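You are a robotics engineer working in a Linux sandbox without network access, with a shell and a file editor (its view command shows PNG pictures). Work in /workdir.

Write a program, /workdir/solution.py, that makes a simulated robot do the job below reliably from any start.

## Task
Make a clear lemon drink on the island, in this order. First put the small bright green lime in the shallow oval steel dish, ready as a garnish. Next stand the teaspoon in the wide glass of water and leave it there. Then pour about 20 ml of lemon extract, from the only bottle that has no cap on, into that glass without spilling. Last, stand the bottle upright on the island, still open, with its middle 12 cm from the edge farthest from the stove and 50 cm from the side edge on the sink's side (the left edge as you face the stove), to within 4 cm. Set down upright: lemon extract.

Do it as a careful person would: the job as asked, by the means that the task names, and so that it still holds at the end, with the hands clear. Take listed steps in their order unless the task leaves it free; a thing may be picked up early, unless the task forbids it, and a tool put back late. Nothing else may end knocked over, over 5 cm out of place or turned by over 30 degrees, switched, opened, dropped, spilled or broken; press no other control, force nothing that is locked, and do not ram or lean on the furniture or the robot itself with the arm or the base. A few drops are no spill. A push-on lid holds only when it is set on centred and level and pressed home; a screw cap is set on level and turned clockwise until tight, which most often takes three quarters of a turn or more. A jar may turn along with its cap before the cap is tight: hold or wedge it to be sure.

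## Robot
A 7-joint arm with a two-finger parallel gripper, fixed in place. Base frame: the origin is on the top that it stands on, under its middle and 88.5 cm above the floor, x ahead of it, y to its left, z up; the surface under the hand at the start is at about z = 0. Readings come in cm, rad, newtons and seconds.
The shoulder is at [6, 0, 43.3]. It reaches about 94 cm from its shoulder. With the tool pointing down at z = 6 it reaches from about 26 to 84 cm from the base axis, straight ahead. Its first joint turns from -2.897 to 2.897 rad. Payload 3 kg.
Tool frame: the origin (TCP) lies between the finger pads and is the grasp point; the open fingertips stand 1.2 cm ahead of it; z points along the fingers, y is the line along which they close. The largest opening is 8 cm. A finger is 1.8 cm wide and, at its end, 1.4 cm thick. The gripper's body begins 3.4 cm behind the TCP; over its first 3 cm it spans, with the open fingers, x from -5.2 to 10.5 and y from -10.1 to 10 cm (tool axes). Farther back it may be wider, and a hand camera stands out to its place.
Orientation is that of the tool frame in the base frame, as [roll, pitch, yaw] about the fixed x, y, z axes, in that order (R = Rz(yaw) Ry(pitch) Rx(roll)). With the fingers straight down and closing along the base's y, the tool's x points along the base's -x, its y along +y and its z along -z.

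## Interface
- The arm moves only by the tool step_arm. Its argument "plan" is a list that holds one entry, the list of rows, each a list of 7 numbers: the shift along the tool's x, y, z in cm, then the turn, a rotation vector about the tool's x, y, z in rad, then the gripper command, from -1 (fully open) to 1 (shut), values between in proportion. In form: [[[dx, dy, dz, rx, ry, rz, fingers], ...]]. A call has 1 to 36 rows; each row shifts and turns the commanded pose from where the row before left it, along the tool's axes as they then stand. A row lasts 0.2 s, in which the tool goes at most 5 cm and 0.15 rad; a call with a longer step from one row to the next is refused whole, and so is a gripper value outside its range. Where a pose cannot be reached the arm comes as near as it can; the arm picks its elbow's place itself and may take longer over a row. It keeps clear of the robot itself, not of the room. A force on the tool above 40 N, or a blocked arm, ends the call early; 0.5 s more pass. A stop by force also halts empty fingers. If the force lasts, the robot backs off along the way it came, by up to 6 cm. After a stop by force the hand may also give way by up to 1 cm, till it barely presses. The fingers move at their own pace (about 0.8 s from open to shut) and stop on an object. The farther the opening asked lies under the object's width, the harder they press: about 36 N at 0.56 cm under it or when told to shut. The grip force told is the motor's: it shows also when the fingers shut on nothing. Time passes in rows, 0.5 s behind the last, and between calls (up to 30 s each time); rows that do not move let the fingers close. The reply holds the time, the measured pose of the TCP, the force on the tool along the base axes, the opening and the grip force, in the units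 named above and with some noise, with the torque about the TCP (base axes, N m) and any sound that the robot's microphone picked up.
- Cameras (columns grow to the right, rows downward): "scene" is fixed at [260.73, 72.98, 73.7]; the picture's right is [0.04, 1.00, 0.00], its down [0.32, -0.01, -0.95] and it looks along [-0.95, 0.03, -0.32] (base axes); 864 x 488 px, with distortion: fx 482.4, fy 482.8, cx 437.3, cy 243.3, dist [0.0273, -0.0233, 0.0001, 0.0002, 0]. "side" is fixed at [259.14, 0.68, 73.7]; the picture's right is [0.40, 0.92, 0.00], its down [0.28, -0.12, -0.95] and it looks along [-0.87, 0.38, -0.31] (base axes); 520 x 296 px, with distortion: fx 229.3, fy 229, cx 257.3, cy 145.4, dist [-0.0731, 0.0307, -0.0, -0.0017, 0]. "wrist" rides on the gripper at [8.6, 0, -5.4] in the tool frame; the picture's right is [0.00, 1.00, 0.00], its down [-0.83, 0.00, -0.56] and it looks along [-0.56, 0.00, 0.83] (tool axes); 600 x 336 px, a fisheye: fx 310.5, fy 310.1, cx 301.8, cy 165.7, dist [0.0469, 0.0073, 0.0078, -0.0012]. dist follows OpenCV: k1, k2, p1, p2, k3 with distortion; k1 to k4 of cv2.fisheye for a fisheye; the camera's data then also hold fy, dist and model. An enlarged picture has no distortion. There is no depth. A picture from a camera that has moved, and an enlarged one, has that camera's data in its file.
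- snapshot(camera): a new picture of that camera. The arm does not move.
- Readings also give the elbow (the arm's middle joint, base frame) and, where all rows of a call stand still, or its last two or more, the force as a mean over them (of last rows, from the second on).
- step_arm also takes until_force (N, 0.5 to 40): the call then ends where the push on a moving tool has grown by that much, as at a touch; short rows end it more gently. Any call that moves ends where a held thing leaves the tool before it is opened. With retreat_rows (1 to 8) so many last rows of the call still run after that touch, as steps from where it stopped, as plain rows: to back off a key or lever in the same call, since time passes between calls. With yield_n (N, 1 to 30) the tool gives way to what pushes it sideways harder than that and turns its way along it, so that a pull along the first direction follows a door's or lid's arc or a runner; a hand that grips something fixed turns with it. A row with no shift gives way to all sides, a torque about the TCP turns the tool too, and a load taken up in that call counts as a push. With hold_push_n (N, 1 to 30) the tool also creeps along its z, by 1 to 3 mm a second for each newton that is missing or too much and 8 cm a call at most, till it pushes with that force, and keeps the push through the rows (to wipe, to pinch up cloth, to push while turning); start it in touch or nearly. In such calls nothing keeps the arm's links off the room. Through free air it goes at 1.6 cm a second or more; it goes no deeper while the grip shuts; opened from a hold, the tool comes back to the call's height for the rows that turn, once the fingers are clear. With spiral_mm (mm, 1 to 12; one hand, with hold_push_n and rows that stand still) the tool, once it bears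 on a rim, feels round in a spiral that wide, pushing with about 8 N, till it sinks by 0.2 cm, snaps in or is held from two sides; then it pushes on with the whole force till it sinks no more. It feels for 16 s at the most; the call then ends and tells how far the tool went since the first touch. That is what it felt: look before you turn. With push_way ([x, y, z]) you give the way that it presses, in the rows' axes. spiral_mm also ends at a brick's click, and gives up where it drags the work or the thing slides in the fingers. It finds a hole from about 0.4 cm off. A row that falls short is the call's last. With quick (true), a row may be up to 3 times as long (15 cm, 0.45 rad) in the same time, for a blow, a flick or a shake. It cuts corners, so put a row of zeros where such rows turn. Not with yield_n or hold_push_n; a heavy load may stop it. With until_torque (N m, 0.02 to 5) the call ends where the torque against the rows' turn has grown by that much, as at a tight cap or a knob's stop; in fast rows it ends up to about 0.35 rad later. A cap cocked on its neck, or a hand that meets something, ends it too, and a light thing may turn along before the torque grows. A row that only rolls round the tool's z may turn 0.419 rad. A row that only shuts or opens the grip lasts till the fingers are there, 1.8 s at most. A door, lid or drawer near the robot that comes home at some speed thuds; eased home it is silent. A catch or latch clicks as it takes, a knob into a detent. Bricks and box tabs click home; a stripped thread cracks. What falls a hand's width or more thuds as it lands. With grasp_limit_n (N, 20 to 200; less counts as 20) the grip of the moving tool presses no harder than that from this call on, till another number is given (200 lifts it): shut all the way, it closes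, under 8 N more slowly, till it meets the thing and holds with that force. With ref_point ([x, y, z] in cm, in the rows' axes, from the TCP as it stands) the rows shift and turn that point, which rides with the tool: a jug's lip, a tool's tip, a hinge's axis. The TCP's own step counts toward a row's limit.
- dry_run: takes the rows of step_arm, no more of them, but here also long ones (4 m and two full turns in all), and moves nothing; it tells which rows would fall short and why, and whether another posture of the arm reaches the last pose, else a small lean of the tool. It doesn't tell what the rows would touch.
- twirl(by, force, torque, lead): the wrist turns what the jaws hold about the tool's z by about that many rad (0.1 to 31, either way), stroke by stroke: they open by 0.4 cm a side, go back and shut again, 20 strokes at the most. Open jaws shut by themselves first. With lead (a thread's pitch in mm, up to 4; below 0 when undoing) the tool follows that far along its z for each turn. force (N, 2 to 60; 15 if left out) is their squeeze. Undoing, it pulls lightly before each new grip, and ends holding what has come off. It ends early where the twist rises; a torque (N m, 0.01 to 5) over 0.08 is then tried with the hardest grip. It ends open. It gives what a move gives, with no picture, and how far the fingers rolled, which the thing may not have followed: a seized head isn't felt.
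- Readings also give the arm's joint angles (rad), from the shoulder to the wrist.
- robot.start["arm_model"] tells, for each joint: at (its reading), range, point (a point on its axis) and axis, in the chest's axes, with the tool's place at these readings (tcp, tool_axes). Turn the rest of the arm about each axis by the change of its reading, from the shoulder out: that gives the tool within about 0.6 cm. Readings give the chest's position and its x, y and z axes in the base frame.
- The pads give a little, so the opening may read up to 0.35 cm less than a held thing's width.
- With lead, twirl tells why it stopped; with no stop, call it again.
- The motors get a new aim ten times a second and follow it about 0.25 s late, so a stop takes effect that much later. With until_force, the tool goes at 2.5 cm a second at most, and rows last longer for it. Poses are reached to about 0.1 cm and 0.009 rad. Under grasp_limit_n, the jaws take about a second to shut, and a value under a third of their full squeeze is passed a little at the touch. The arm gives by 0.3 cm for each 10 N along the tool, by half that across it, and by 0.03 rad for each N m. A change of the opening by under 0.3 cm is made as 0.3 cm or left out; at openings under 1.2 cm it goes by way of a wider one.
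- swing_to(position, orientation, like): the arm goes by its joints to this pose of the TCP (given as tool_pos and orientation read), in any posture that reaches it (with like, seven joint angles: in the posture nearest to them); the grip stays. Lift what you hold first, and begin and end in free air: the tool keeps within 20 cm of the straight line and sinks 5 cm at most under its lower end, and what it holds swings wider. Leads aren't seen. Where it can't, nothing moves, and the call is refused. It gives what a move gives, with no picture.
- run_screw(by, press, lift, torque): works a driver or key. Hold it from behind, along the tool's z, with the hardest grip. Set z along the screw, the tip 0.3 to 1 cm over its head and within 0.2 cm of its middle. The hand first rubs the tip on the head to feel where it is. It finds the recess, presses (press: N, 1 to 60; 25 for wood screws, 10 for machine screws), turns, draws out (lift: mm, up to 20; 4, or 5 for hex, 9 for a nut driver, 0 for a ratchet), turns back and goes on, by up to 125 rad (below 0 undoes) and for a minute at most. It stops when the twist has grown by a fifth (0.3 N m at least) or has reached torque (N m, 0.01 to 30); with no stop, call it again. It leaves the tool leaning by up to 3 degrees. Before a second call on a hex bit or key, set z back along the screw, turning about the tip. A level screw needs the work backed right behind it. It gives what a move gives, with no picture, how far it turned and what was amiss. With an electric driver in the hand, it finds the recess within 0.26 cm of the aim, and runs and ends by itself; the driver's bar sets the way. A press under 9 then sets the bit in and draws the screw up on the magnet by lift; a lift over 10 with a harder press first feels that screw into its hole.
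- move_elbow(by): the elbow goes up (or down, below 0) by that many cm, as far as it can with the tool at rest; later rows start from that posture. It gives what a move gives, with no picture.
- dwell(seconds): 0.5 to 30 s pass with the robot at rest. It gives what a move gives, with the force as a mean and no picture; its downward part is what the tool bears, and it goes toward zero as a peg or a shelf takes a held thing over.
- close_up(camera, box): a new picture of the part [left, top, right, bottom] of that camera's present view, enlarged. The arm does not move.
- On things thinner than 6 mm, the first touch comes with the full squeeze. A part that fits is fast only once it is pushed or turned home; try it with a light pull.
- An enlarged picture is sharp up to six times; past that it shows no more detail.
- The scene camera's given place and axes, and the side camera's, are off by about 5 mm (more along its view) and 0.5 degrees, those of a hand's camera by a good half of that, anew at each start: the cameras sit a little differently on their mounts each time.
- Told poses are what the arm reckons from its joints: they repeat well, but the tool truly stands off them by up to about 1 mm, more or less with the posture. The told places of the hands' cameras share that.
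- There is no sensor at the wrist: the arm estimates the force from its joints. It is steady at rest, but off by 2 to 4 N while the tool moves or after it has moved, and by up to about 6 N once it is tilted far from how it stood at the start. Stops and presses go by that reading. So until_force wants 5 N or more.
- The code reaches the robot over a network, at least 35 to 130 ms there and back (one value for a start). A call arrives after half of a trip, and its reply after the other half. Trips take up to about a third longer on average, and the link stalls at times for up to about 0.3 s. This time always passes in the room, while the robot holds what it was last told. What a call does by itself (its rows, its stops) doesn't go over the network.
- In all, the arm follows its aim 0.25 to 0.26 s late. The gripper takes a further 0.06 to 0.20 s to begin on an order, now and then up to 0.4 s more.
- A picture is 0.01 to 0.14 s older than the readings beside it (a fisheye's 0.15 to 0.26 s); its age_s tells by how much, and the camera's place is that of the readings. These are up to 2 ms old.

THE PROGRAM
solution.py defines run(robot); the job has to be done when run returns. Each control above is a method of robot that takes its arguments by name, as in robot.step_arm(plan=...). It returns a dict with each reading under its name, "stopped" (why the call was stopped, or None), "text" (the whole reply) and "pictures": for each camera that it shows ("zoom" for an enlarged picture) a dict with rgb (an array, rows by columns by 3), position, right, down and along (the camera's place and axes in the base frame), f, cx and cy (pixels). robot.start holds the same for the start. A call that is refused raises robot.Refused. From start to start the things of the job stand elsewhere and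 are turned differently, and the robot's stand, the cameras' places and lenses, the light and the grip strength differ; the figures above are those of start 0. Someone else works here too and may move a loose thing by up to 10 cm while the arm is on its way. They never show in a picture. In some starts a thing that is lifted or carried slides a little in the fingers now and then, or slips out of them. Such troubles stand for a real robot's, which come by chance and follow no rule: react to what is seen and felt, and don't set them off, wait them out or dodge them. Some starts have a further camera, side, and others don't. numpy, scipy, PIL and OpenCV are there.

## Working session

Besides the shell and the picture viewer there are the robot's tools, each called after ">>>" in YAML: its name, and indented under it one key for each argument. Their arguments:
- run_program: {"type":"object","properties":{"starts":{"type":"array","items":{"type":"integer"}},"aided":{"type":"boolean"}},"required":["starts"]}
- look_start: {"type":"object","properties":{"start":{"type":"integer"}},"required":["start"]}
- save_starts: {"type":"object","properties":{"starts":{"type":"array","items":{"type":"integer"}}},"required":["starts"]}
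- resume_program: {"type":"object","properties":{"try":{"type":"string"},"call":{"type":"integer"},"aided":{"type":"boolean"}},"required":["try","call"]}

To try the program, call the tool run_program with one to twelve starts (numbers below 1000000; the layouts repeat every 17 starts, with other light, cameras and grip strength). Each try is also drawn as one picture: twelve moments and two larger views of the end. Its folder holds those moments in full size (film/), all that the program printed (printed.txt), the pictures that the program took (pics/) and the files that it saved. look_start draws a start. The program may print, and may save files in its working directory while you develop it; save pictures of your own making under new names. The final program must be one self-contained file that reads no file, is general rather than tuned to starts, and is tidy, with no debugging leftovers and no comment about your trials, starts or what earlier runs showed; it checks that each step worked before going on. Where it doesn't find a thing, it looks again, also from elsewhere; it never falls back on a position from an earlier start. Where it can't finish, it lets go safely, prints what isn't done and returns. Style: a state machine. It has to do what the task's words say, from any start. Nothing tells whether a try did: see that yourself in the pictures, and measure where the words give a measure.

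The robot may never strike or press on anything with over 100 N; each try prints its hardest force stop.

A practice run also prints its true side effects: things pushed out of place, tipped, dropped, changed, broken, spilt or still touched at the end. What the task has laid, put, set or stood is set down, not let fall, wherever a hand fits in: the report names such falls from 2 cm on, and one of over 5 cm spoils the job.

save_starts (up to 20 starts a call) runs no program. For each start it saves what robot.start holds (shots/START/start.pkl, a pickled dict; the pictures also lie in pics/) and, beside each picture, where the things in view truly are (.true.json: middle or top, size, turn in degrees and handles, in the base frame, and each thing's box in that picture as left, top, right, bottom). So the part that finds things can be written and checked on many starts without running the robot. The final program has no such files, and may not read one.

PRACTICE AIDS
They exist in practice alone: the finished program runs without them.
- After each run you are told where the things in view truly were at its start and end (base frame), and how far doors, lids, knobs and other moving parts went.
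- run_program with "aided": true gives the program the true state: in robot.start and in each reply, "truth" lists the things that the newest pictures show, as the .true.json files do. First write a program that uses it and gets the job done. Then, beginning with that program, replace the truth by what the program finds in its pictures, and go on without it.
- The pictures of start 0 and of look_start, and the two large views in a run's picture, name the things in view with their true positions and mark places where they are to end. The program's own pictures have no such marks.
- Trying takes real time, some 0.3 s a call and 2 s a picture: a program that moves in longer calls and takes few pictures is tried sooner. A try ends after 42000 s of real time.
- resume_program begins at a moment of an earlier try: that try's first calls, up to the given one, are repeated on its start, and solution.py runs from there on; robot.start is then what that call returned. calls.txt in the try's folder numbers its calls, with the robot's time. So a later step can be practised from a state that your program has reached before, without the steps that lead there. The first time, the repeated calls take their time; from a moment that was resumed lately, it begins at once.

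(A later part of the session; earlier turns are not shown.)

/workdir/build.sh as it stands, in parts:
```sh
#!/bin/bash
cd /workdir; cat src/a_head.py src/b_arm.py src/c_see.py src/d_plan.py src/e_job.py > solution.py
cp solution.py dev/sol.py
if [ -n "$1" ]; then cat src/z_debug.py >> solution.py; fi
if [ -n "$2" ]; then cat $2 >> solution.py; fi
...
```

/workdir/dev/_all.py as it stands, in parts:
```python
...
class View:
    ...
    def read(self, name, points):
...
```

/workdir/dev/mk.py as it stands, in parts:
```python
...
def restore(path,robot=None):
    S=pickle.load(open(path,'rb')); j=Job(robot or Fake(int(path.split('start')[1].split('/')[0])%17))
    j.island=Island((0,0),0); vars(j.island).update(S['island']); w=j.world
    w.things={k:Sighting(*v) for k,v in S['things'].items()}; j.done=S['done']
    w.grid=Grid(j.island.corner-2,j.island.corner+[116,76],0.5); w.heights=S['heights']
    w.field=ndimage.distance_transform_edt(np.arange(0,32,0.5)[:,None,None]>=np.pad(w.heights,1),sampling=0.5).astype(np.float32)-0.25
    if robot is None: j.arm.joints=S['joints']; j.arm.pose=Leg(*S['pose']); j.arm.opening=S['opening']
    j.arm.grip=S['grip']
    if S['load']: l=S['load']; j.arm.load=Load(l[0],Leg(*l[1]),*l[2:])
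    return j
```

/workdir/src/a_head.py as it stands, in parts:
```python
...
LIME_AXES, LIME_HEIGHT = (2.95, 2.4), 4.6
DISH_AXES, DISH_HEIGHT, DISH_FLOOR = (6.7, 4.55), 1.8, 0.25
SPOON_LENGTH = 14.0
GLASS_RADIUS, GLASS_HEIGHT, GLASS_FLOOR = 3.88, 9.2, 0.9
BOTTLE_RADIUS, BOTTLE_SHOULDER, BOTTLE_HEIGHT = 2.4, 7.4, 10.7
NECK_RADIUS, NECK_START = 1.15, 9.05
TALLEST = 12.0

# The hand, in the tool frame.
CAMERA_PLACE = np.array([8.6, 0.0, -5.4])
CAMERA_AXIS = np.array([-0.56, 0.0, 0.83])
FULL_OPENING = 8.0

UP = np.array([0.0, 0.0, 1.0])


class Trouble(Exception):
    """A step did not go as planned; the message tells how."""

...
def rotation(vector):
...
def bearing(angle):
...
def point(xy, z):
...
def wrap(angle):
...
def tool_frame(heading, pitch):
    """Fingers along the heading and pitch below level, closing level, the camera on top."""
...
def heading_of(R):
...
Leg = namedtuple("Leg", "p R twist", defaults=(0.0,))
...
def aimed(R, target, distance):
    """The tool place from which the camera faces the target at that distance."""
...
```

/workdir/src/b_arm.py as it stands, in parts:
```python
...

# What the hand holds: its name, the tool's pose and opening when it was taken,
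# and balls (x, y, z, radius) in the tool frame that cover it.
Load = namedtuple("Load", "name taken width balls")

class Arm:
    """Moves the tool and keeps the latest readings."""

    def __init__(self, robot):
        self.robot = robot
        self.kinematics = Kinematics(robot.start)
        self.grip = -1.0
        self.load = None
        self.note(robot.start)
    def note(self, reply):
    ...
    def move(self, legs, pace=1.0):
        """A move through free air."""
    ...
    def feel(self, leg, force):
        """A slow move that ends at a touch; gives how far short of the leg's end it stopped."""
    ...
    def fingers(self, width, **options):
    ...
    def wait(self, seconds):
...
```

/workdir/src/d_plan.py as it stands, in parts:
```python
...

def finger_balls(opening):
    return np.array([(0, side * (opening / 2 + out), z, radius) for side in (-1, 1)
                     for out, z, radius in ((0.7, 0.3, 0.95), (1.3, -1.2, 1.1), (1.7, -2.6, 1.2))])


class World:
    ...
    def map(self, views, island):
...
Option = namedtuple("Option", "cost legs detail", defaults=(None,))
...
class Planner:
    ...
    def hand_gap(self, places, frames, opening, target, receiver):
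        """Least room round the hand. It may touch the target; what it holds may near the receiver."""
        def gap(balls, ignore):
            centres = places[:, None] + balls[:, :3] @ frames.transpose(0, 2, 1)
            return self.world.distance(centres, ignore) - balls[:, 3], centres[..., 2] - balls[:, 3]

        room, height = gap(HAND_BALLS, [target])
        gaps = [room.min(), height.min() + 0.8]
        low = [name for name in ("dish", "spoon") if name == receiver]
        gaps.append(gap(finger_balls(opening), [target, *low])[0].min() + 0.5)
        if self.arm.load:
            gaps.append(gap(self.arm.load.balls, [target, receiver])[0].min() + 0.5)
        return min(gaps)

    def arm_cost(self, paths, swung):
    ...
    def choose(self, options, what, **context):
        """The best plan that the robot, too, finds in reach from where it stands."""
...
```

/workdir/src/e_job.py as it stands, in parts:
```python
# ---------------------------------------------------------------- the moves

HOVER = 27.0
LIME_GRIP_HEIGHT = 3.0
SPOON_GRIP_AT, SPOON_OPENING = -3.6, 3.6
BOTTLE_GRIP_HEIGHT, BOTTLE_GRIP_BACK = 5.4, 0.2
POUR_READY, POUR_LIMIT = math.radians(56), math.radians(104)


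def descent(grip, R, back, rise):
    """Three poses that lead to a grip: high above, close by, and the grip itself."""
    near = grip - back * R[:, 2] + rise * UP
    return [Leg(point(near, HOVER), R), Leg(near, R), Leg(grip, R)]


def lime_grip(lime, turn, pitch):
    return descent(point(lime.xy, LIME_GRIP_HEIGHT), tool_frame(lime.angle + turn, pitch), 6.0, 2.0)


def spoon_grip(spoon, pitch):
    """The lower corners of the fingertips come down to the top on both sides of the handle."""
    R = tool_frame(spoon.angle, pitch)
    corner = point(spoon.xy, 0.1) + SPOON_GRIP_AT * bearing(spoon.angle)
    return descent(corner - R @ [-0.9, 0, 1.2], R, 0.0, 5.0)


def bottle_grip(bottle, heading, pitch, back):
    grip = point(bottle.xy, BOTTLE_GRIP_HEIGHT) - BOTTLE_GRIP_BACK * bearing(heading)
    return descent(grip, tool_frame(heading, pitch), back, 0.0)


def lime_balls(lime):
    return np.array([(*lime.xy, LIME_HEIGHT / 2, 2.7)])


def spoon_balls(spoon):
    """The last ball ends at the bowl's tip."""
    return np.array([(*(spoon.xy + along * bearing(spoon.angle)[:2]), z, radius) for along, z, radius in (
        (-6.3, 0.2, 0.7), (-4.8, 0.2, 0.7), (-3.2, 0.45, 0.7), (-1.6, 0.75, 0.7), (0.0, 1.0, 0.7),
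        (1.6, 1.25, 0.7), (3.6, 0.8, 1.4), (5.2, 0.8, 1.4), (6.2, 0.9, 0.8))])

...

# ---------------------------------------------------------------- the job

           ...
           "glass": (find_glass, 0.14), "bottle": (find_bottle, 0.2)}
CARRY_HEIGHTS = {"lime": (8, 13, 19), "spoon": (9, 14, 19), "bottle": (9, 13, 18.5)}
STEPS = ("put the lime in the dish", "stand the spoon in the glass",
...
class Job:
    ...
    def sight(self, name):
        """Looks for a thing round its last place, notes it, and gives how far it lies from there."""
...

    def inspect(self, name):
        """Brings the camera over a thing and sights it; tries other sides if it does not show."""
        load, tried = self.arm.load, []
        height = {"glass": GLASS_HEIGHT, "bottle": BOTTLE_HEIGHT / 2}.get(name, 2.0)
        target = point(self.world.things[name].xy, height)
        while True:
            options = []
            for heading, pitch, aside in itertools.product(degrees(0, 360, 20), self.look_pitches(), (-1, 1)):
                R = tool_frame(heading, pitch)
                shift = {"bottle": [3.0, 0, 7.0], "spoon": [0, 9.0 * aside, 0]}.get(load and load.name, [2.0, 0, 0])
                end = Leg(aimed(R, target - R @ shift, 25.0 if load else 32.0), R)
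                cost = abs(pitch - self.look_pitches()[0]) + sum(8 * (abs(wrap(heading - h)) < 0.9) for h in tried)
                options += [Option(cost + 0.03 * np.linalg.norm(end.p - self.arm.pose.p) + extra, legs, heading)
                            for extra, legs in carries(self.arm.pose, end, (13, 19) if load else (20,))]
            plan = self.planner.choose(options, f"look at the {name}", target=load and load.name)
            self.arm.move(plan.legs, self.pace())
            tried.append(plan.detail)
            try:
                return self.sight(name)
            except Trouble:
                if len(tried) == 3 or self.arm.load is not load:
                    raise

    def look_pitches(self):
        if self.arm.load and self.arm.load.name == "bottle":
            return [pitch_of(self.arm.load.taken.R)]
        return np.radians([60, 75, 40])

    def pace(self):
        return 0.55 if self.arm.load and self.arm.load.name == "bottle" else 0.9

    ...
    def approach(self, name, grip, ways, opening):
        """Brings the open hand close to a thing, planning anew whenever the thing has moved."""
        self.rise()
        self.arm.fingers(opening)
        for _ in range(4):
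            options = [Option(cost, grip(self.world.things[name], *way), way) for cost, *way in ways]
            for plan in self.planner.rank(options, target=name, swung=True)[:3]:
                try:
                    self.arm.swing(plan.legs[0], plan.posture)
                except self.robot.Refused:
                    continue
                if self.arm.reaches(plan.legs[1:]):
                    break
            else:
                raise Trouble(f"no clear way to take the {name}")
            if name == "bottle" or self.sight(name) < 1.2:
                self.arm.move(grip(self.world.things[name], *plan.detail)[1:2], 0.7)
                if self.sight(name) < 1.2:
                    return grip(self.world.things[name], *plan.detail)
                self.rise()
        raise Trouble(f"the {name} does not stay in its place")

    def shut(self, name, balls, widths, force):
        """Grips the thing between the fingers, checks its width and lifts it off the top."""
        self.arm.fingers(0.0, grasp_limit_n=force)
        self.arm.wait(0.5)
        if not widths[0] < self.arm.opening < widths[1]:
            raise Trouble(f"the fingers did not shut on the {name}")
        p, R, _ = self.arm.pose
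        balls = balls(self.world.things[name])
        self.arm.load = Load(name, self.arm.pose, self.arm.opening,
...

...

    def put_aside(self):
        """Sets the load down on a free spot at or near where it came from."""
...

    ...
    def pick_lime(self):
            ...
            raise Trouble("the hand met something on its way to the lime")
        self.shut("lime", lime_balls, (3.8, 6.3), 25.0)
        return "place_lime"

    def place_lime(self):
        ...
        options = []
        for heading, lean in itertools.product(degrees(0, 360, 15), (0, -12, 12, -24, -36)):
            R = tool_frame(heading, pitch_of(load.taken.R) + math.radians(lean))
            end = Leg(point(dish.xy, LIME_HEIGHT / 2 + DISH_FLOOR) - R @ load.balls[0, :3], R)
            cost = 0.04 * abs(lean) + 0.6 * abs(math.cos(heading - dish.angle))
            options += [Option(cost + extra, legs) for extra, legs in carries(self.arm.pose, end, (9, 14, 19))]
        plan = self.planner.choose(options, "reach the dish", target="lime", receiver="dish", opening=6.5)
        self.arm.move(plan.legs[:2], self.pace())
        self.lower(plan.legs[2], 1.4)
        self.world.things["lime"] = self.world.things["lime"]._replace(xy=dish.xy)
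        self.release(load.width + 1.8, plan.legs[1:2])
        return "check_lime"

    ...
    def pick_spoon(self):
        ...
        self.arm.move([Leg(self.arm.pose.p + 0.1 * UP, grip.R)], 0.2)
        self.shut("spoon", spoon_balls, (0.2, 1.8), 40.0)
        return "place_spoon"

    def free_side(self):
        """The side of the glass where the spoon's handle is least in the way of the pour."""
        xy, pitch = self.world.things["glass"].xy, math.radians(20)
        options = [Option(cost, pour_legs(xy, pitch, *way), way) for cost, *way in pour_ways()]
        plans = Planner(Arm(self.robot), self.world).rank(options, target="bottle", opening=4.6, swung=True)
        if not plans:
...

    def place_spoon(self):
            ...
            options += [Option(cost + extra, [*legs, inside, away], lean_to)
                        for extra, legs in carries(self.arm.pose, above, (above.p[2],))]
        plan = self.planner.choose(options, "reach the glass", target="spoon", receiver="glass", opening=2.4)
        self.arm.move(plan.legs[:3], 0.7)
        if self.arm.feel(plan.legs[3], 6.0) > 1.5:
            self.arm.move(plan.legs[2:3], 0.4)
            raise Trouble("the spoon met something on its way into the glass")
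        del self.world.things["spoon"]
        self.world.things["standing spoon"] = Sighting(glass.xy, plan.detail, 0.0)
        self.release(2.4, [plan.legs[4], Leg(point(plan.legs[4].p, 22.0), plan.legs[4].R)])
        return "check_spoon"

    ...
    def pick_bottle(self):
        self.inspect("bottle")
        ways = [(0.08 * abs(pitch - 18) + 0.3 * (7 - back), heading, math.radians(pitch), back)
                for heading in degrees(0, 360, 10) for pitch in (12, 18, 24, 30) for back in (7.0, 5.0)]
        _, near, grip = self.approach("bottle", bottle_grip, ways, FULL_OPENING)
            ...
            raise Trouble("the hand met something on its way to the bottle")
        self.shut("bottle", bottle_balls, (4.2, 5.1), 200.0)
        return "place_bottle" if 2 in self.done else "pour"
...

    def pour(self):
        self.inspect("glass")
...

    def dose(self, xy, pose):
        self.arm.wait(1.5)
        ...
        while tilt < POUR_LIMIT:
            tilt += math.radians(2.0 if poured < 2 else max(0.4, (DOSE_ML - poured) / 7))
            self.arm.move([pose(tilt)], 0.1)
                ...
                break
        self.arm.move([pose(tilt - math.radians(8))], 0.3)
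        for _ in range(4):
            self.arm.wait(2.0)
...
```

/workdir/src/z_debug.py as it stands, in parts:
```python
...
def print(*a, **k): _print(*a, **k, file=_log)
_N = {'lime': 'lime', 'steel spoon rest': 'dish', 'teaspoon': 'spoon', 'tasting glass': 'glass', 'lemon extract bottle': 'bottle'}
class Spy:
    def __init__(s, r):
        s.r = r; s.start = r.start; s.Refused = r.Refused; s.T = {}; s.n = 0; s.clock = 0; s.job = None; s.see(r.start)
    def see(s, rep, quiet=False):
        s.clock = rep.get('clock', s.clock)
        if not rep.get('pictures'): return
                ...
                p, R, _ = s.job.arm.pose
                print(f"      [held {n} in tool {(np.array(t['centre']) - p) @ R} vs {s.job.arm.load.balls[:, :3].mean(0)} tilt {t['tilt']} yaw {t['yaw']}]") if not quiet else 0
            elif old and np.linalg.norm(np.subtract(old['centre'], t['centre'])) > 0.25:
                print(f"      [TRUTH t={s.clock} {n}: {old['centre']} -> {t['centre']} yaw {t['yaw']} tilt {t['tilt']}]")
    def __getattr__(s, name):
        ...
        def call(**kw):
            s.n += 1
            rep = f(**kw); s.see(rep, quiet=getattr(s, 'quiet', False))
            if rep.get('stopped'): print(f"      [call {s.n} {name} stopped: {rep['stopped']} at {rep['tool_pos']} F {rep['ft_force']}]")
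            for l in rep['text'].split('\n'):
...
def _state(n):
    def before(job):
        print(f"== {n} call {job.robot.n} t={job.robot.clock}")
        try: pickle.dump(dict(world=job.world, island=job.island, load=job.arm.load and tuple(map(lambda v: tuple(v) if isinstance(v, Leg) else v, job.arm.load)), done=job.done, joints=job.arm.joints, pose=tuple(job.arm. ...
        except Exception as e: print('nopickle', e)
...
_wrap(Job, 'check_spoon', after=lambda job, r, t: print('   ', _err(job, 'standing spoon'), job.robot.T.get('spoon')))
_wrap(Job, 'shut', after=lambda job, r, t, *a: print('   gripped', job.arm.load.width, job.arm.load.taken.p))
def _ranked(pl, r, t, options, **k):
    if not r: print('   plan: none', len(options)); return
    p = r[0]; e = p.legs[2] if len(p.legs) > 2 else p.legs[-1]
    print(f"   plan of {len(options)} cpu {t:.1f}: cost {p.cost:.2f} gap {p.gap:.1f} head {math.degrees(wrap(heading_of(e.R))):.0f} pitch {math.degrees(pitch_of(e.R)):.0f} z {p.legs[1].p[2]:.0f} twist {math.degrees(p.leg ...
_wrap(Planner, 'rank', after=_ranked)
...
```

```bash
cd /workdir
python3 - <<'EOF'
p='src/a_head.py'; s=open(p).read()
s=s.replace("(6.7, 4.55), 1.8, 0.25","(6.7, 4.55), 1.8, 0.4")
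s=s.replace('''TALLEST = 12.0
''','''TALLEST = 12.0

# Balls (x, y, z, radius) that cover a thing as it rests on the top; the spoon's bowl lies along x.
BALLS = {
    "lime": np.array([(0, 0, LIME_HEIGHT / 2, 2.7)]),
    "spoon": np.array([(x, 0, z, radius) for x, z, radius in (
        (-6.3, 0.2, 0.7), (-4.8, 0.2, 0.7), (-3.2, 0.45, 0.7), (-1.6, 0.75, 0.7), (0.0, 1.0, 0.7),
        (1.6, 1.25, 0.7), (3.6, 0.8, 1.4), (5.2, 0.8, 1.4), (6.2, 0.9, 0.8))]),
    "bottle": np.array([(1.7 * math.cos(a), 1.7 * math.sin(a), 0.7, 0.8) for a in np.arange(8) * math.pi / 4]
                       + [(0, 0, z, radius) for z, radius in (
                           (2.4, 2.45), (4.5, 2.45), (6.6, 2.45), (8.3, 1.7), (9.8, 1.4))])}
''')
open(p,'w').write(s)

p='src/b_arm.py'; s=open(p).read()
a=s.index("# What the hand holds"); b=s.index("class Arm:")
s=s[:a]+'''class Load(namedtuple("Load", "name width p R")):
    """What the hand holds: its name, its width, and its own frame within the tool frame."""

    @classmethod
    def taken(cls, name, width, tool, xy):
        """A thing at xy on the top, with its x axis along the tool's heading."""
        return cls(name, width, (point(xy, 0) - tool.p) @ tool.R, tool.R.T @ rotation(heading_of(tool.R) * UP))

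    @property
    def balls(self):
        balls = BALLS[self.name]
        return np.column_stack([self.p + balls[:, :3] @ self.R.T, balls[:, 3]])

    def put(self, own, place, R):
        """The tool pose that turns the thing to R and brings its own point to the place."""
        tool = R @ self.R.T
        return Leg(place - R @ own - tool @ self.p, tool)


'''+s[b:]
open(p,'w').write(s)

p='src/d_plan.py'; s=open(p).read()
s=s.replace('''        def gap(balls, ignore):
            centres = places[:, None] + balls[:, :3] @ frames.transpose(0, 2, 1)
''','''        def gap(balls, ignore, drop=0.0):
            centres = places[:, None] + balls[:, :3] @ frames.transpose(0, 2, 1) - drop * UP
''')
s=s.replace('''            gaps.append(gap(self.arm.load.balls, [target, receiver])[0].min() + 0.5)
''','''            gaps.append(gap(self.arm.load.balls, [target, receiver])[0].min() + 0.5)
            gaps.append(gap(self.arm.load.balls, [target, receiver], SLIDE)[0].min() + 1.0)
''')
s=s.replace('''

def finger_balls''','''
SLIDE = 3.0  # how far a held thing may sink in the fingers unnoticed


def finger_balls''')
open(p,'w').write(s)

p='src/e_job.py'; s=open(p).read()
a=s.index("# ---------------------------------------------------------------- the job")
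s='''# ---------------------------------------------------------------- the moves

HOVER = 27.0
LIME_GRIP_HEIGHT = 2.9
SPOON_GRIP_AT, SPOON_OPENING = -3.6, 3.6
BOTTLE_GRIP_HEIGHT, BOTTLE_GRIP_BACK = 4.2, 0.4
POUR_READY, POUR_LIMIT = math.radians(56), math.radians(106)


def lime_grip(lime, turn, pitch):
    """Three poses, as for each grip: high above with the thing in view, close by, and the grip."""
    R, grip = tool_frame(lime.angle + turn, pitch), point(lime.xy, LIME_GRIP_HEIGHT)
    near = grip - 6.0 * R[:, 2] + 2.0 * UP
    return [Leg(point(near, HOVER), R), Leg(near, R), Leg(grip, R)]


def spoon_grip(spoon, pitch):
    """The lower corners of the fingertips come down to the top on both sides of the handle."""
    R = tool_frame(spoon.angle, pitch)
    grip = point(spoon.xy, 0.1) + SPOON_GRIP_AT * bearing(spoon.angle) - R @ [-0.9, 0, 1.2]
    return [Leg(point(grip, HOVER), R), Leg(grip + 7.0 * UP, R), Leg(grip, R)]


def bottle_grip(bottle, heading, pitch, back):
    R = tool_frame(heading, pitch)
    grip = point(bottle.xy, BOTTLE_GRIP_HEIGHT) - BOTTLE_GRIP_BACK * bearing(heading)
    return [Leg(point(grip, HOVER) - 14.0 * bearing(heading), R), Leg(grip - back * R[:, 2], R), Leg(grip, R)]


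def spoon_in_glass(glass, load, lean_to, lean, roll):
    """The pose in which the held spoon leans in the glass, its tip just over the floor."""
    *tip, radius = BALLS["spoon"][-1]
    R = rotation((lean_to + math.pi) * UP) @ rotation([0, math.pi / 2 - lean, 0]) @ rotation([roll, 0, 0])
    return load.put(tip, point(glass.xy, GLASS_FLOOR + radius + 0.25) - 1.0 * bearing(lean_to), R)


def pour_pose(xy, load, heading, towards, tilt):
    """The pose in which the held bottle is tilted towards the glass at xy, its lip low over it."""
    tilts = np.radians([0, 30, 56, 70, 85])
    place = (point(xy, np.interp(tilt, tilts, [17.5, 15.8, 13.2, 12.0, 11.1]))
             - np.interp(tilt, tilts, [8.0, 4.0, 1.0, 1.0, 1.0]) * bearing(towards))
    lip = BOTTLE_HEIGHT * UP + NECK_RADIUS * bearing(towards - heading)
    return load.put(lip, place, rotation(tilt * bearing(towards + math.pi / 2)) @ rotation(heading * UP))


def pour_ways():
    """Costs, headings of the hand and directions of the tilt."""
    return [(0.05 * abs(abs(aside) - 46), heading, heading + math.radians(aside))
            for heading in degrees(0, 360, 15) for aside in (-70, -58, -46, -34, 34, 46, 58, 70)]


def pour_legs(xy, load, heading, towards):
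    return [pour_pose(xy, load, heading, towards, tilt) for tilt in np.radians([0, 30, 56, 70, 85, 98])]


def carries(start, end, heights, shoulder):
    """Costs and legs of ways from pose to pose: up, across at some height, and down.

    A hand that has to turn far may also do so close to the robot, facing it.
    """
    turn = wrap(heading_of(end.R) - heading_of(start.R))
    outward = [math.atan2(*(p - shoulder)[1::-1]) for p in (start.p, (start.p + end.p) / 2, end.p)]
    ways = []
    for height, twist in itertools.product(heights, (turn, turn - math.copysign(2 * math.pi, turn))):
        if abs(twist) > 5.2:
            continue
        cost = 0.12 * (height - heights[0]) + 0.35 * abs(twist)
        up = Leg(point(start.p, max(start.p[2], height)), start.R)
        over = Leg(point(end.p, max(end.p[2], height)), end.R, twist)
        ways.append((cost, [up, over, end]))
        for azimuth in outward:
            part = (azimuth + math.pi - heading_of(start.R)) % math.copysign(2 * math.pi, twist)
            if abs(twist) > 1.2 and abs(part) < abs(twist):
                via = Leg(point(shoulder + 41.0 * bearing(azimuth), (up.p[2] + over.p[2]) / 2),
                          rotation(part * UP) @ start.R, part)
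                ways.append((cost + 0.6, [up, via, over._replace(twist=twist - part), end]))
    return ways


'''+s[a:]
s=s.replace('''CARRY_HEIGHTS = {"lime": (8, 13, 19), "spoon": (9, 14, 19), "bottle": (9, 13, 18.5)}''','''CARRY_HEIGHTS = {None: (20,), "lime": (7, 12, 19), "spoon": (7, 12, 18), "bottle": (8.5, 13, 21)}''')
a=s.index("    def inspect(self"); b=s.index("    def look_pitches")
s=s[:a]+'''    def inspect(self, name, headings=degrees(0, 360, 20)):
        """Brings the camera over a thing and sights it; tries other sides if it does not show."""
        load, tried = self.arm.load, []
        target = point(self.world.things[name].xy, {"glass": 7.0, "bottle": 5.0}.get(name, 2.0))
        while True:
            options = []
            for heading, (cost, end) in ((h, pose) for h in headings for pose in self.look_poses(name, target, h)):
                cost += 0.03 * np.linalg.norm(end.p - self.arm.pose.p)
                cost += sum(8 * (abs(wrap(heading - h)) < 0.9) for h in tried)
                options += [Option(cost + extra, legs, heading) for extra, legs in self.carries(end)]
            plan = self.planner.choose(options, f"look at the {name}", target=load and load.name)
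            self.arm.move(plan.legs, self.pace())
            tried.append(plan.detail)
            try:
                return self.sight(name)
            except Trouble:
                if len(tried) == 3 or self.arm.load is not load:
                    raise
                headings = degrees(0, 360, 20)

    def look_poses(self, name, target, heading):
        """Costs and poses from which the target shows beside what the hand holds."""
        load = self.arm.load
        if not load:
            frames = [tool_frame(heading, math.radians(pitch)) for pitch in ((30, 88) if name == "bottle" else (62, 78))]
            return [(0.5 * k, Leg(aimed(R, target - 2.0 * R[:, 0], 32.0), R)) for k, R in enumerate(frames)]
        if load.name == "bottle":
            return [(0.1 * z, load.put(np.zeros(3), point(target, z) - back * bearing(heading), rotation(heading * UP)))
                    for z, back in ((7.0, 17.0), (11.0, 20.0), (17.0, 24.0))]
        frames = [tool_frame(heading, math.radians(pitch)) for pitch in (50, 65, 80)]
        shifts = [(0, -8.0, 0), (0, 8.0, 0)] if load.name == "spoon" else [(1.5, 0, 2.0)]
        return [(0.3 * k + 0.1 * far, Leg(aimed(R, target - R @ shift, far), R))
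                for k, R in enumerate(frames) for shift in shifts for far in (22.0, 28.0)]

    def carries(self, end, heights=None):
        heights = heights or CARRY_HEIGHTS[self.arm.load and self.arm.load.name]
        return carries(self.arm.pose, end, heights, self.arm.kinematics.shoulder)

'''+s[s.index("    def pace(self"):]
s=s.replace('''            if name == "bottle" or self.sight(name) < 1.2:''','''            if self.sight(name) < 1.2:''')
a=s.index("    def shut(self"); b=s.index("    def put_aside")
s=s[:a]+'''    def shut(self, name, widths, force):
        """Grips the thing between the fingers, checks its width and lifts it off the top."""
        self.arm.fingers(0.0, grasp_limit_n=force)
        self.arm.wait(0.5)
        if not widths[0] < self.arm.opening < widths[1]:
            raise Trouble(f"the fingers did not shut on the {name}")
        load = Load.taken(name, self.arm.opening, self.arm.pose, self.world.things[name].xy)
        self.arm.load = load._replace(p=load.p * [1, 0, 1])
        self.arm.move([Leg(self.arm.pose.p + 4.0 * UP, self.arm.pose.R)], 0.3)

    def lower(self, leg, margin):
        """Lowers the load until it stands; raises if it meets something too high."""
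        self.arm.feel(Leg(leg.p - 0.8 * UP, leg.R), 7.0)
        if self.arm.pose.p[2] > leg.p[2] + margin:
            raise Trouble("something is in the way below")

    def release(self, opening, away):
        self.arm.load = None
        self.arm.fingers(opening)
        self.arm.move(away, 0.4)

    def stand(self, spots, what):
        """Sets the load down as it was taken, at the best of the spots (cost, xy)."""
        load, options = self.arm.load, []
        for (cost, xy), heading, back in itertools.product(spots, degrees(0, 360, 15), (4.5, 1.5)):
            end = load.put(np.zeros(3), point(xy, 0), rotation(heading * UP))
            clear = end.p - back * end.R[:, 2]
            away = [Leg(clear, end.R), Leg(point(clear, 20.0), end.R)]
            options += [Option(cost + extra + 0.6 * (back < 2), legs + away, xy) for extra, legs in self.carries(end)]
        plan = self.planner.choose(options, what, target=load.name, opening=FULL_OPENING)
        self.arm.move(plan.legs[:-3], self.pace())
        self.lower(plan.legs[-3], SLIDE + 0.5)
        self.world.things[load.name] = self.world.things[load.name]._replace(xy=plan.detail)
        higher = self.arm.pose.p - plan.legs[-3].p
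        self.release(FULL_OPENING, [Leg(leg.p + higher, leg.R) for leg in plan.legs[-2:]])

'''+s[b:]
s=s.replace('self.shut("lime", lime_balls, ','self.shut("lime", ').replace('self.shut("spoon", spoon_balls, ','self.shut("spoon", ').replace('self.shut("bottle", bottle_balls, ','self.shut("bottle", ')
a=s.index("        for heading, lean in itertools.product(degrees(0, 360, 15), (0, -12"); b=s.index('        return "check_lime"')
s=s[:a]+'''        for heading, lean in itertools.product(degrees(0, 360, 15), (0, -12, 12, -24, -36)):
            end = load.put(BALLS["lime"][0, :3], point(dish.xy, LIME_HEIGHT / 2 + DISH_FLOOR),
                           rotation(heading * UP) @ rotation([0, math.radians(lean), 0]))
            cost = 0.04 * abs(lean) + 0.6 * abs(math.cos(heading - dish.angle))
            options += [Option(cost + extra, legs) for extra, legs in self.carries(end)]
        plan = self.planner.choose(options, "reach the dish", target="lime", receiver="dish", opening=6.5)
        self.arm.move(plan.legs[:-1], self.pace())
        self.lower(plan.legs[-1], 2.0)
        self.world.things["lime"] = self.world.things["lime"]._replace(xy=dish.xy)
        self.release(load.width + 1.8, [Leg(self.arm.pose.p + 7.0 * UP, self.arm.pose.R)])
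'''+s[b:]
s=s.replace('''        xy, pitch = self.world.things["glass"].xy, math.radians(20)
        options = [Option(cost, pour_legs(xy, pitch, *way), way) for cost, *way in pour_ways()]
''','''        bottle, xy = self.world.things["bottle"], self.world.things["glass"].xy
        load = Load.taken("bottle", 2 * BOTTLE_RADIUS, bottle_grip(bottle, 0.0, math.radians(22), 0.0)[2], bottle.xy)
        options = [Option(cost, pour_legs(xy, load, *way), way) for cost, *way in pour_ways()]
''')
s=s.replace("carries(self.arm.pose, above, (above.p[2],))","self.carries(above, (above.p[2],))")
s=s.replace('''        self.arm.move(plan.legs[:3], 0.7)
        if self.arm.feel(plan.legs[3], 6.0) > 1.5:
            self.arm.move(plan.legs[2:3], 0.4)
''','''        *carry, inside, away = plan.legs
        self.arm.move(carry, 0.7)
        if self.arm.feel(inside, 6.0) > 1.5:
            self.arm.move(carry[-1:], 0.4)
''').replace("[plan.legs[4], Leg(point(plan.legs[4].p, 22.0), plan.legs[4].R)]","[away, Leg(point(away.p, 22.0), away.R)]")
s=s.replace('''        self.inspect("bottle")
        ways = [(0.08 * abs(pitch - 18) + 0.3 * (7 - back), heading, math.radians(pitch), back)
                for heading in degrees(0, 360, 10) for pitch in (12, 18, 24, 30) for back in (7.0, 5.0)]''','''        ways = [(0.25 * abs(pitch - 21) + 0.3 * (7 - back), heading, math.radians(pitch), back)
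                for heading in degrees(0, 360, 10) for pitch in (19, 23, 27) for back in (7.0, 5.0)]''')
a=s.index("    def pour(self"); b=s.index("    def dose(self")
s=s[:a]+'''    def plan_pour(self):
        options = []
        for cost, *way in pour_ways():
            upright, *tilted = pour_legs(self.world.things["glass"].xy, self.arm.load, *way)
            options += [Option(cost + extra, legs + tilted, way) for extra, legs in self.carries(upright)]
        return self.planner.choose(options, "pour", target="bottle", receiver="glass")

    def pour(self):
        self.inspect("glass", self.plan_pour().detail[0] + degrees(-30, 31, 15))
        plan, xy = self.plan_pour(), self.world.things["glass"].xy
        self.arm.move(plan.legs[:-5], self.pace())
        self.arm.move(plan.legs[-5:-3], 0.4)
        try:
            self.dose(xy, lambda tilt: pour_pose(xy, self.arm.load, *plan.detail, tilt))
        finally:
            self.arm.move([plan.legs[-4], plan.legs[-5], plan.legs[-6]], 0.4)
        self.done.add(2)
        return "place_bottle"

'''+s[b:]
s=s.replace('''        self.arm.move([pose(tilt - math.radians(8))], 0.3)
        for _ in range(4):''','''        self.arm.move([pose(tilt - math.radians(8)), pose(POUR_READY)], 0.3)
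        for _ in range(2):''').replace("(2.0 if poured < 2","(3.0 if poured < 2")
open(p,'w').write(s)

p='src/z_debug.py'; s=open(p).read()
s=s.replace("quiet=getattr(s, 'quiet', False))","quiet=False)\n            if PEEK and name == 'step_arm' and s.job.arm.load and rep['opening'] > 0.2 and len(kw['plan'][0]) > 3: s.job.arm.note(rep); s.r.dwell(seconds=0.5); s.n += 1; s.snapshot(camera='wrist')")
s=s.replace("class Spy:","PEEK = True\nclass Spy:")
a=s.index("                print(f\"      [held"); b=s.index("            elif old and")
s=s[:a]+'''                L = s.job.arm.load; c = (np.array(t['centre']) - p) @ R; e = (c - L.p) @ L.R - [0, 0, {'lime': 2.3, 'spoon': 0.7, 'bottle': 5.35}[n]]
                tl = math.degrees(math.acos(min(1, (R @ L.R)[2, 2])))
                if np.linalg.norm(e - s.e) > 0.25 or abs(t['tilt'] - tl - s.dt) > 2: print(f"      [held #{s.n} t={s.clock} {n} off (own axes) {e} tilt {t['tilt']} vs {tl:.0f} open {s.job.arm.opening}]"); s.e = e; s.dt = t['tilt'] - tl
                if 'wrist' in rep['pictures']: pickle.dump(dict(cam=rep['pictures']['wrist'], pose=(p, R), load=tuple(L), truth=t, opening=s.job.arm.opening), open(f'held_{s.n:03d}_{n}.pkl', 'wb'))
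'''+s[b:]
s=s.replace("s.job = None;","s.job = None; s.e = 9; s.dt = 0;").replace("job.arm.load and tuple(map(lambda v: tuple(v) if isinstance(v, Leg) else v, job.arm.load))","job.arm.load and tuple(job.arm.load)").replace("job.arm.load.taken.p","job.arm.load.p")
s=s.replace("e = p.legs[2] if len(p.legs) > 2 else p.legs[-1]","e = p.legs[2]").replace("twist {math.degrees(p.legs[1].twist):.0f}","twist {math.degrees(sum(l.twist for l in p.legs)):.0f} legs {len(p.legs)}")
s=s.replace("""if rep.get('stopped'): print(f"      [call {s.n} {name} stopped: {rep['stopped']} at""","""if rep.get('stopped') and 'as was asked' not in rep['stopped']: print(f"      [call {s.n} {name} stopped: {rep['stopped'][:90]} at""")
open(p,'w').write(s)
p='dev/mk.py'; s=open(p).read()
s=s.replace("l=S['load']; j.arm.load=Load(l[0],Leg(*l[1]),*l[2:])","j.arm.load=Load(*S['load'])")
open(p,'w').write(s)
EOF
./build.sh debug && echo ok; cat > lg.sh <<'EOF'
#!/bin/bash
# lg.sh N [grep pattern]: logs of run number N
for d in /workdir/runs/$(printf %03d $1)_start*; do echo "#### $d"; grep -E "${2:-.}" $d/log.txt | cut -c1-${W:-170}; done
EOF
chmod +x lg.sh
```

```text
ok
```

>>> run_program:
  starts: [8,13]
  aided: true

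```text
start 8: the program ran to its end; ended at 464 s after 368 calls; force stops 0; side effects: none; picture: runs/009_start8/film.png
truly, at the start (base frame, cm): lime middle [15.5, -27.4, 2.3], turned -44.0 degrees; steel spoon rest middle [57.4, -52.4, 0.9], turned 0.0 degrees; teaspoon middle [49.7, -39.2, 0.7], turned 113.0 degrees; glass top [26.9, -53.9, 0.9], turned -29.0 degrees; two-tier wire stand middle [164.2, 151.5, 18.1], turned 0.0 degrees; lemon extract bottle middle [-0.3, -51.2, 5.4], turned -5.0 degrees; tasting glass middle [26.9, -53.9, 4.6], turned -29.0 degrees; island top top [48.1, -22.5, 0.0], turned 0.0 degrees; avocado middle [41.1, -19.0, 6.0], turned 0.0 degrees; avocado middle [35.7, -23.3, 5.7], turned 0.0 degrees; avocado middle [52.2, -24.0, 5.6], turned 0.0 degrees; avocado middle [48.5, -12.1, 5.3], turned 0.0 degrees; avocado middle [57.7, -14.4, 6.0], turned 0.0 degrees; avocado middle [42.6, -4.5, 6.4], turned 0.0 degrees; avocado middle [50.6, -5.5, 6.2], turned 0.0 degrees; avocado middle [62.9, -24.8, 5.6], turned 0.0 degrees
truly, at the end (base frame, cm): lime middle [57.8, -52.6, 2.7], turned 177.0 degrees; steel spoon rest middle [57.5, -52.5, 0.9], turned 0.0 degrees; teaspoon middle [25.8, -55.0, 6.7], turned 73.0 degrees; glass top [26.9, -53.9, 0.9], turned -29.0 degrees; two-tier wire stand middle [164.2, 151.5, 18.1], turned 0.0 degrees; lemon extract bottle middle [-0.3, -51.2, 5.4], turned -5.0 degrees; tasting glass middle [26.9, -53.9, 4.6], turned -29.0 degrees; island top top [48.1, -22.5, 0.0], turned 0.0 degrees; avocado middle [35.7, -23.3, 5.7], turned 0.0 degrees; vanilla extract bottle cap middle [10.5, -41.2, 10.3], turned -3.0 degrees; avocado middle [41.1, -19.0, 6.0], turned 0.0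 degrees; mint extract bottle cap middle [2.5, -42.0, 10.3], turned 6.0 degrees; vanilla extract bottle middle [10.5, -41.2, 5.4], turned -3.0 degrees; avocado middle [52.2, -24.0, 5.6], turned 0.0 degrees; banana bunch middle [21.8, -6.5, 5.0], turned 0.0 degrees; avocado middle [48.5, -12.1, 5.3], turned 0.0 degrees
truly, parts that move: left island drawer slides from 0 (shut) to 380 (open) mm: 0 at the start, 0 to 0 on the way, 0 at the end; right island drawer slides from 0 (shut) to 380 (open) mm: 0 at the start, 0 to 0 on the way, 0 at the end
END [0] {'survey': 8, 'pick_spoon': 7, 'clear_hand': 7, 'place_spoon': 2}

start 13: the program ran to its end; ended at 363 s after 286 calls; force stops 0; side effects: spoon is still touched; picture: runs/009_start13/film.png
truly, at the start (base frame, cm): lime middle [15.8, -60.7, 2.3], turned 96.0 degrees; steel spoon rest middle [54.5, -65.1, 0.9], turned 128.0 degrees; teaspoon middle [78.8, -32.5, 0.7], turned -32.0 degrees; glass top [29.4, -67.2, 0.9], turned 86.0 degrees; two-tier wire stand middle [164.2, 146.5, 18.1], turned 0.0 degrees; lemon extract bottle middle [7.7, -72.7, 5.4], turned -119.0 degrees; tasting glass middle [29.4, -67.2, 4.6], turned 86.0 degrees; island top top [48.1, -27.5, 0.0], turned 0.0 degrees; avocado middle [41.1, -24.0, 6.0], turned 0.0 degrees; avocado middle [48.5, -17.1, 5.3], turned 0.0 degrees; avocado middle [42.6, -9.5, 6.4], turned 0.0 degrees; avocado middle [50.6, -10.5, 6.2], turned 0.0 degrees; avocado middle [35.7, -28.3, 5.7], turned 0.0 degrees; avocado middle [52.2, -29.0, 5.6], turned 0.0 degrees; avocado middle [57.7, -19.4, 6.0], turned 0.0 degrees; orange middle [35.8, -6.2, 6.0], turned 0.0 degrees
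truly, at the end (base frame, cm): lime middle [55.1, -65.9, 2.7], turned 127.0 degrees; steel spoon rest middle [54.5, -65.1, 0.9], turned 128.0 degrees; teaspoon middle [79.3, -31.5, 4.1], turned -47.0 degrees; glass top [29.4, -67.2, 0.9], turned 86.0 degrees; two-tier wire stand middle [164.2, 146.5, 18.1], turned 0.0 degrees; lemon extract bottle middle [7.7, -72.7, 5.4], turned -119.0 degrees; tasting glass middle [29.4, -67.2, 4.6], turned 86.0 degrees; split tomato middle [77.8, -15.6, 2.8], turned 0.0 degrees; avocado middle [62.9, -29.8, 5.6], turned 0.0 degrees; small measuring glass middle [73.5, -45.0, 2.8], turned 0.0 degrees; orange concentrate bottle middle [84.0, -46.5, 5.4], turned 10.0 degrees; orange concentrate bottle cap middle [84.0, -46.5, 10.3], turned 10.0 degrees; tomato middle [73.2, -9.8, 2.2], turned 0.0 degrees; avocado middle [57.9, -19.4, 5.8], turned 0.0 degrees; tomato middle [81.5, -8.3, 2.1], turned 0.0 degrees; banana concentrate bottle middle [92.5, -47.0, 5.4], turned -6.0 degrees
truly, parts that move: left island drawer slides from 0 (shut) to 380 (open) mm: 0 at the start, 0 to 0 on the way, 0 at the end; right island drawer slides from 0 (shut) to 380 (open) mm: 0 at the start, 0 to 0 on the way, 0 at the end
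END [0] {'survey': 4, 'pick_spoon': 4, 'place_spoon': 5, 'set_aside': 8}
```

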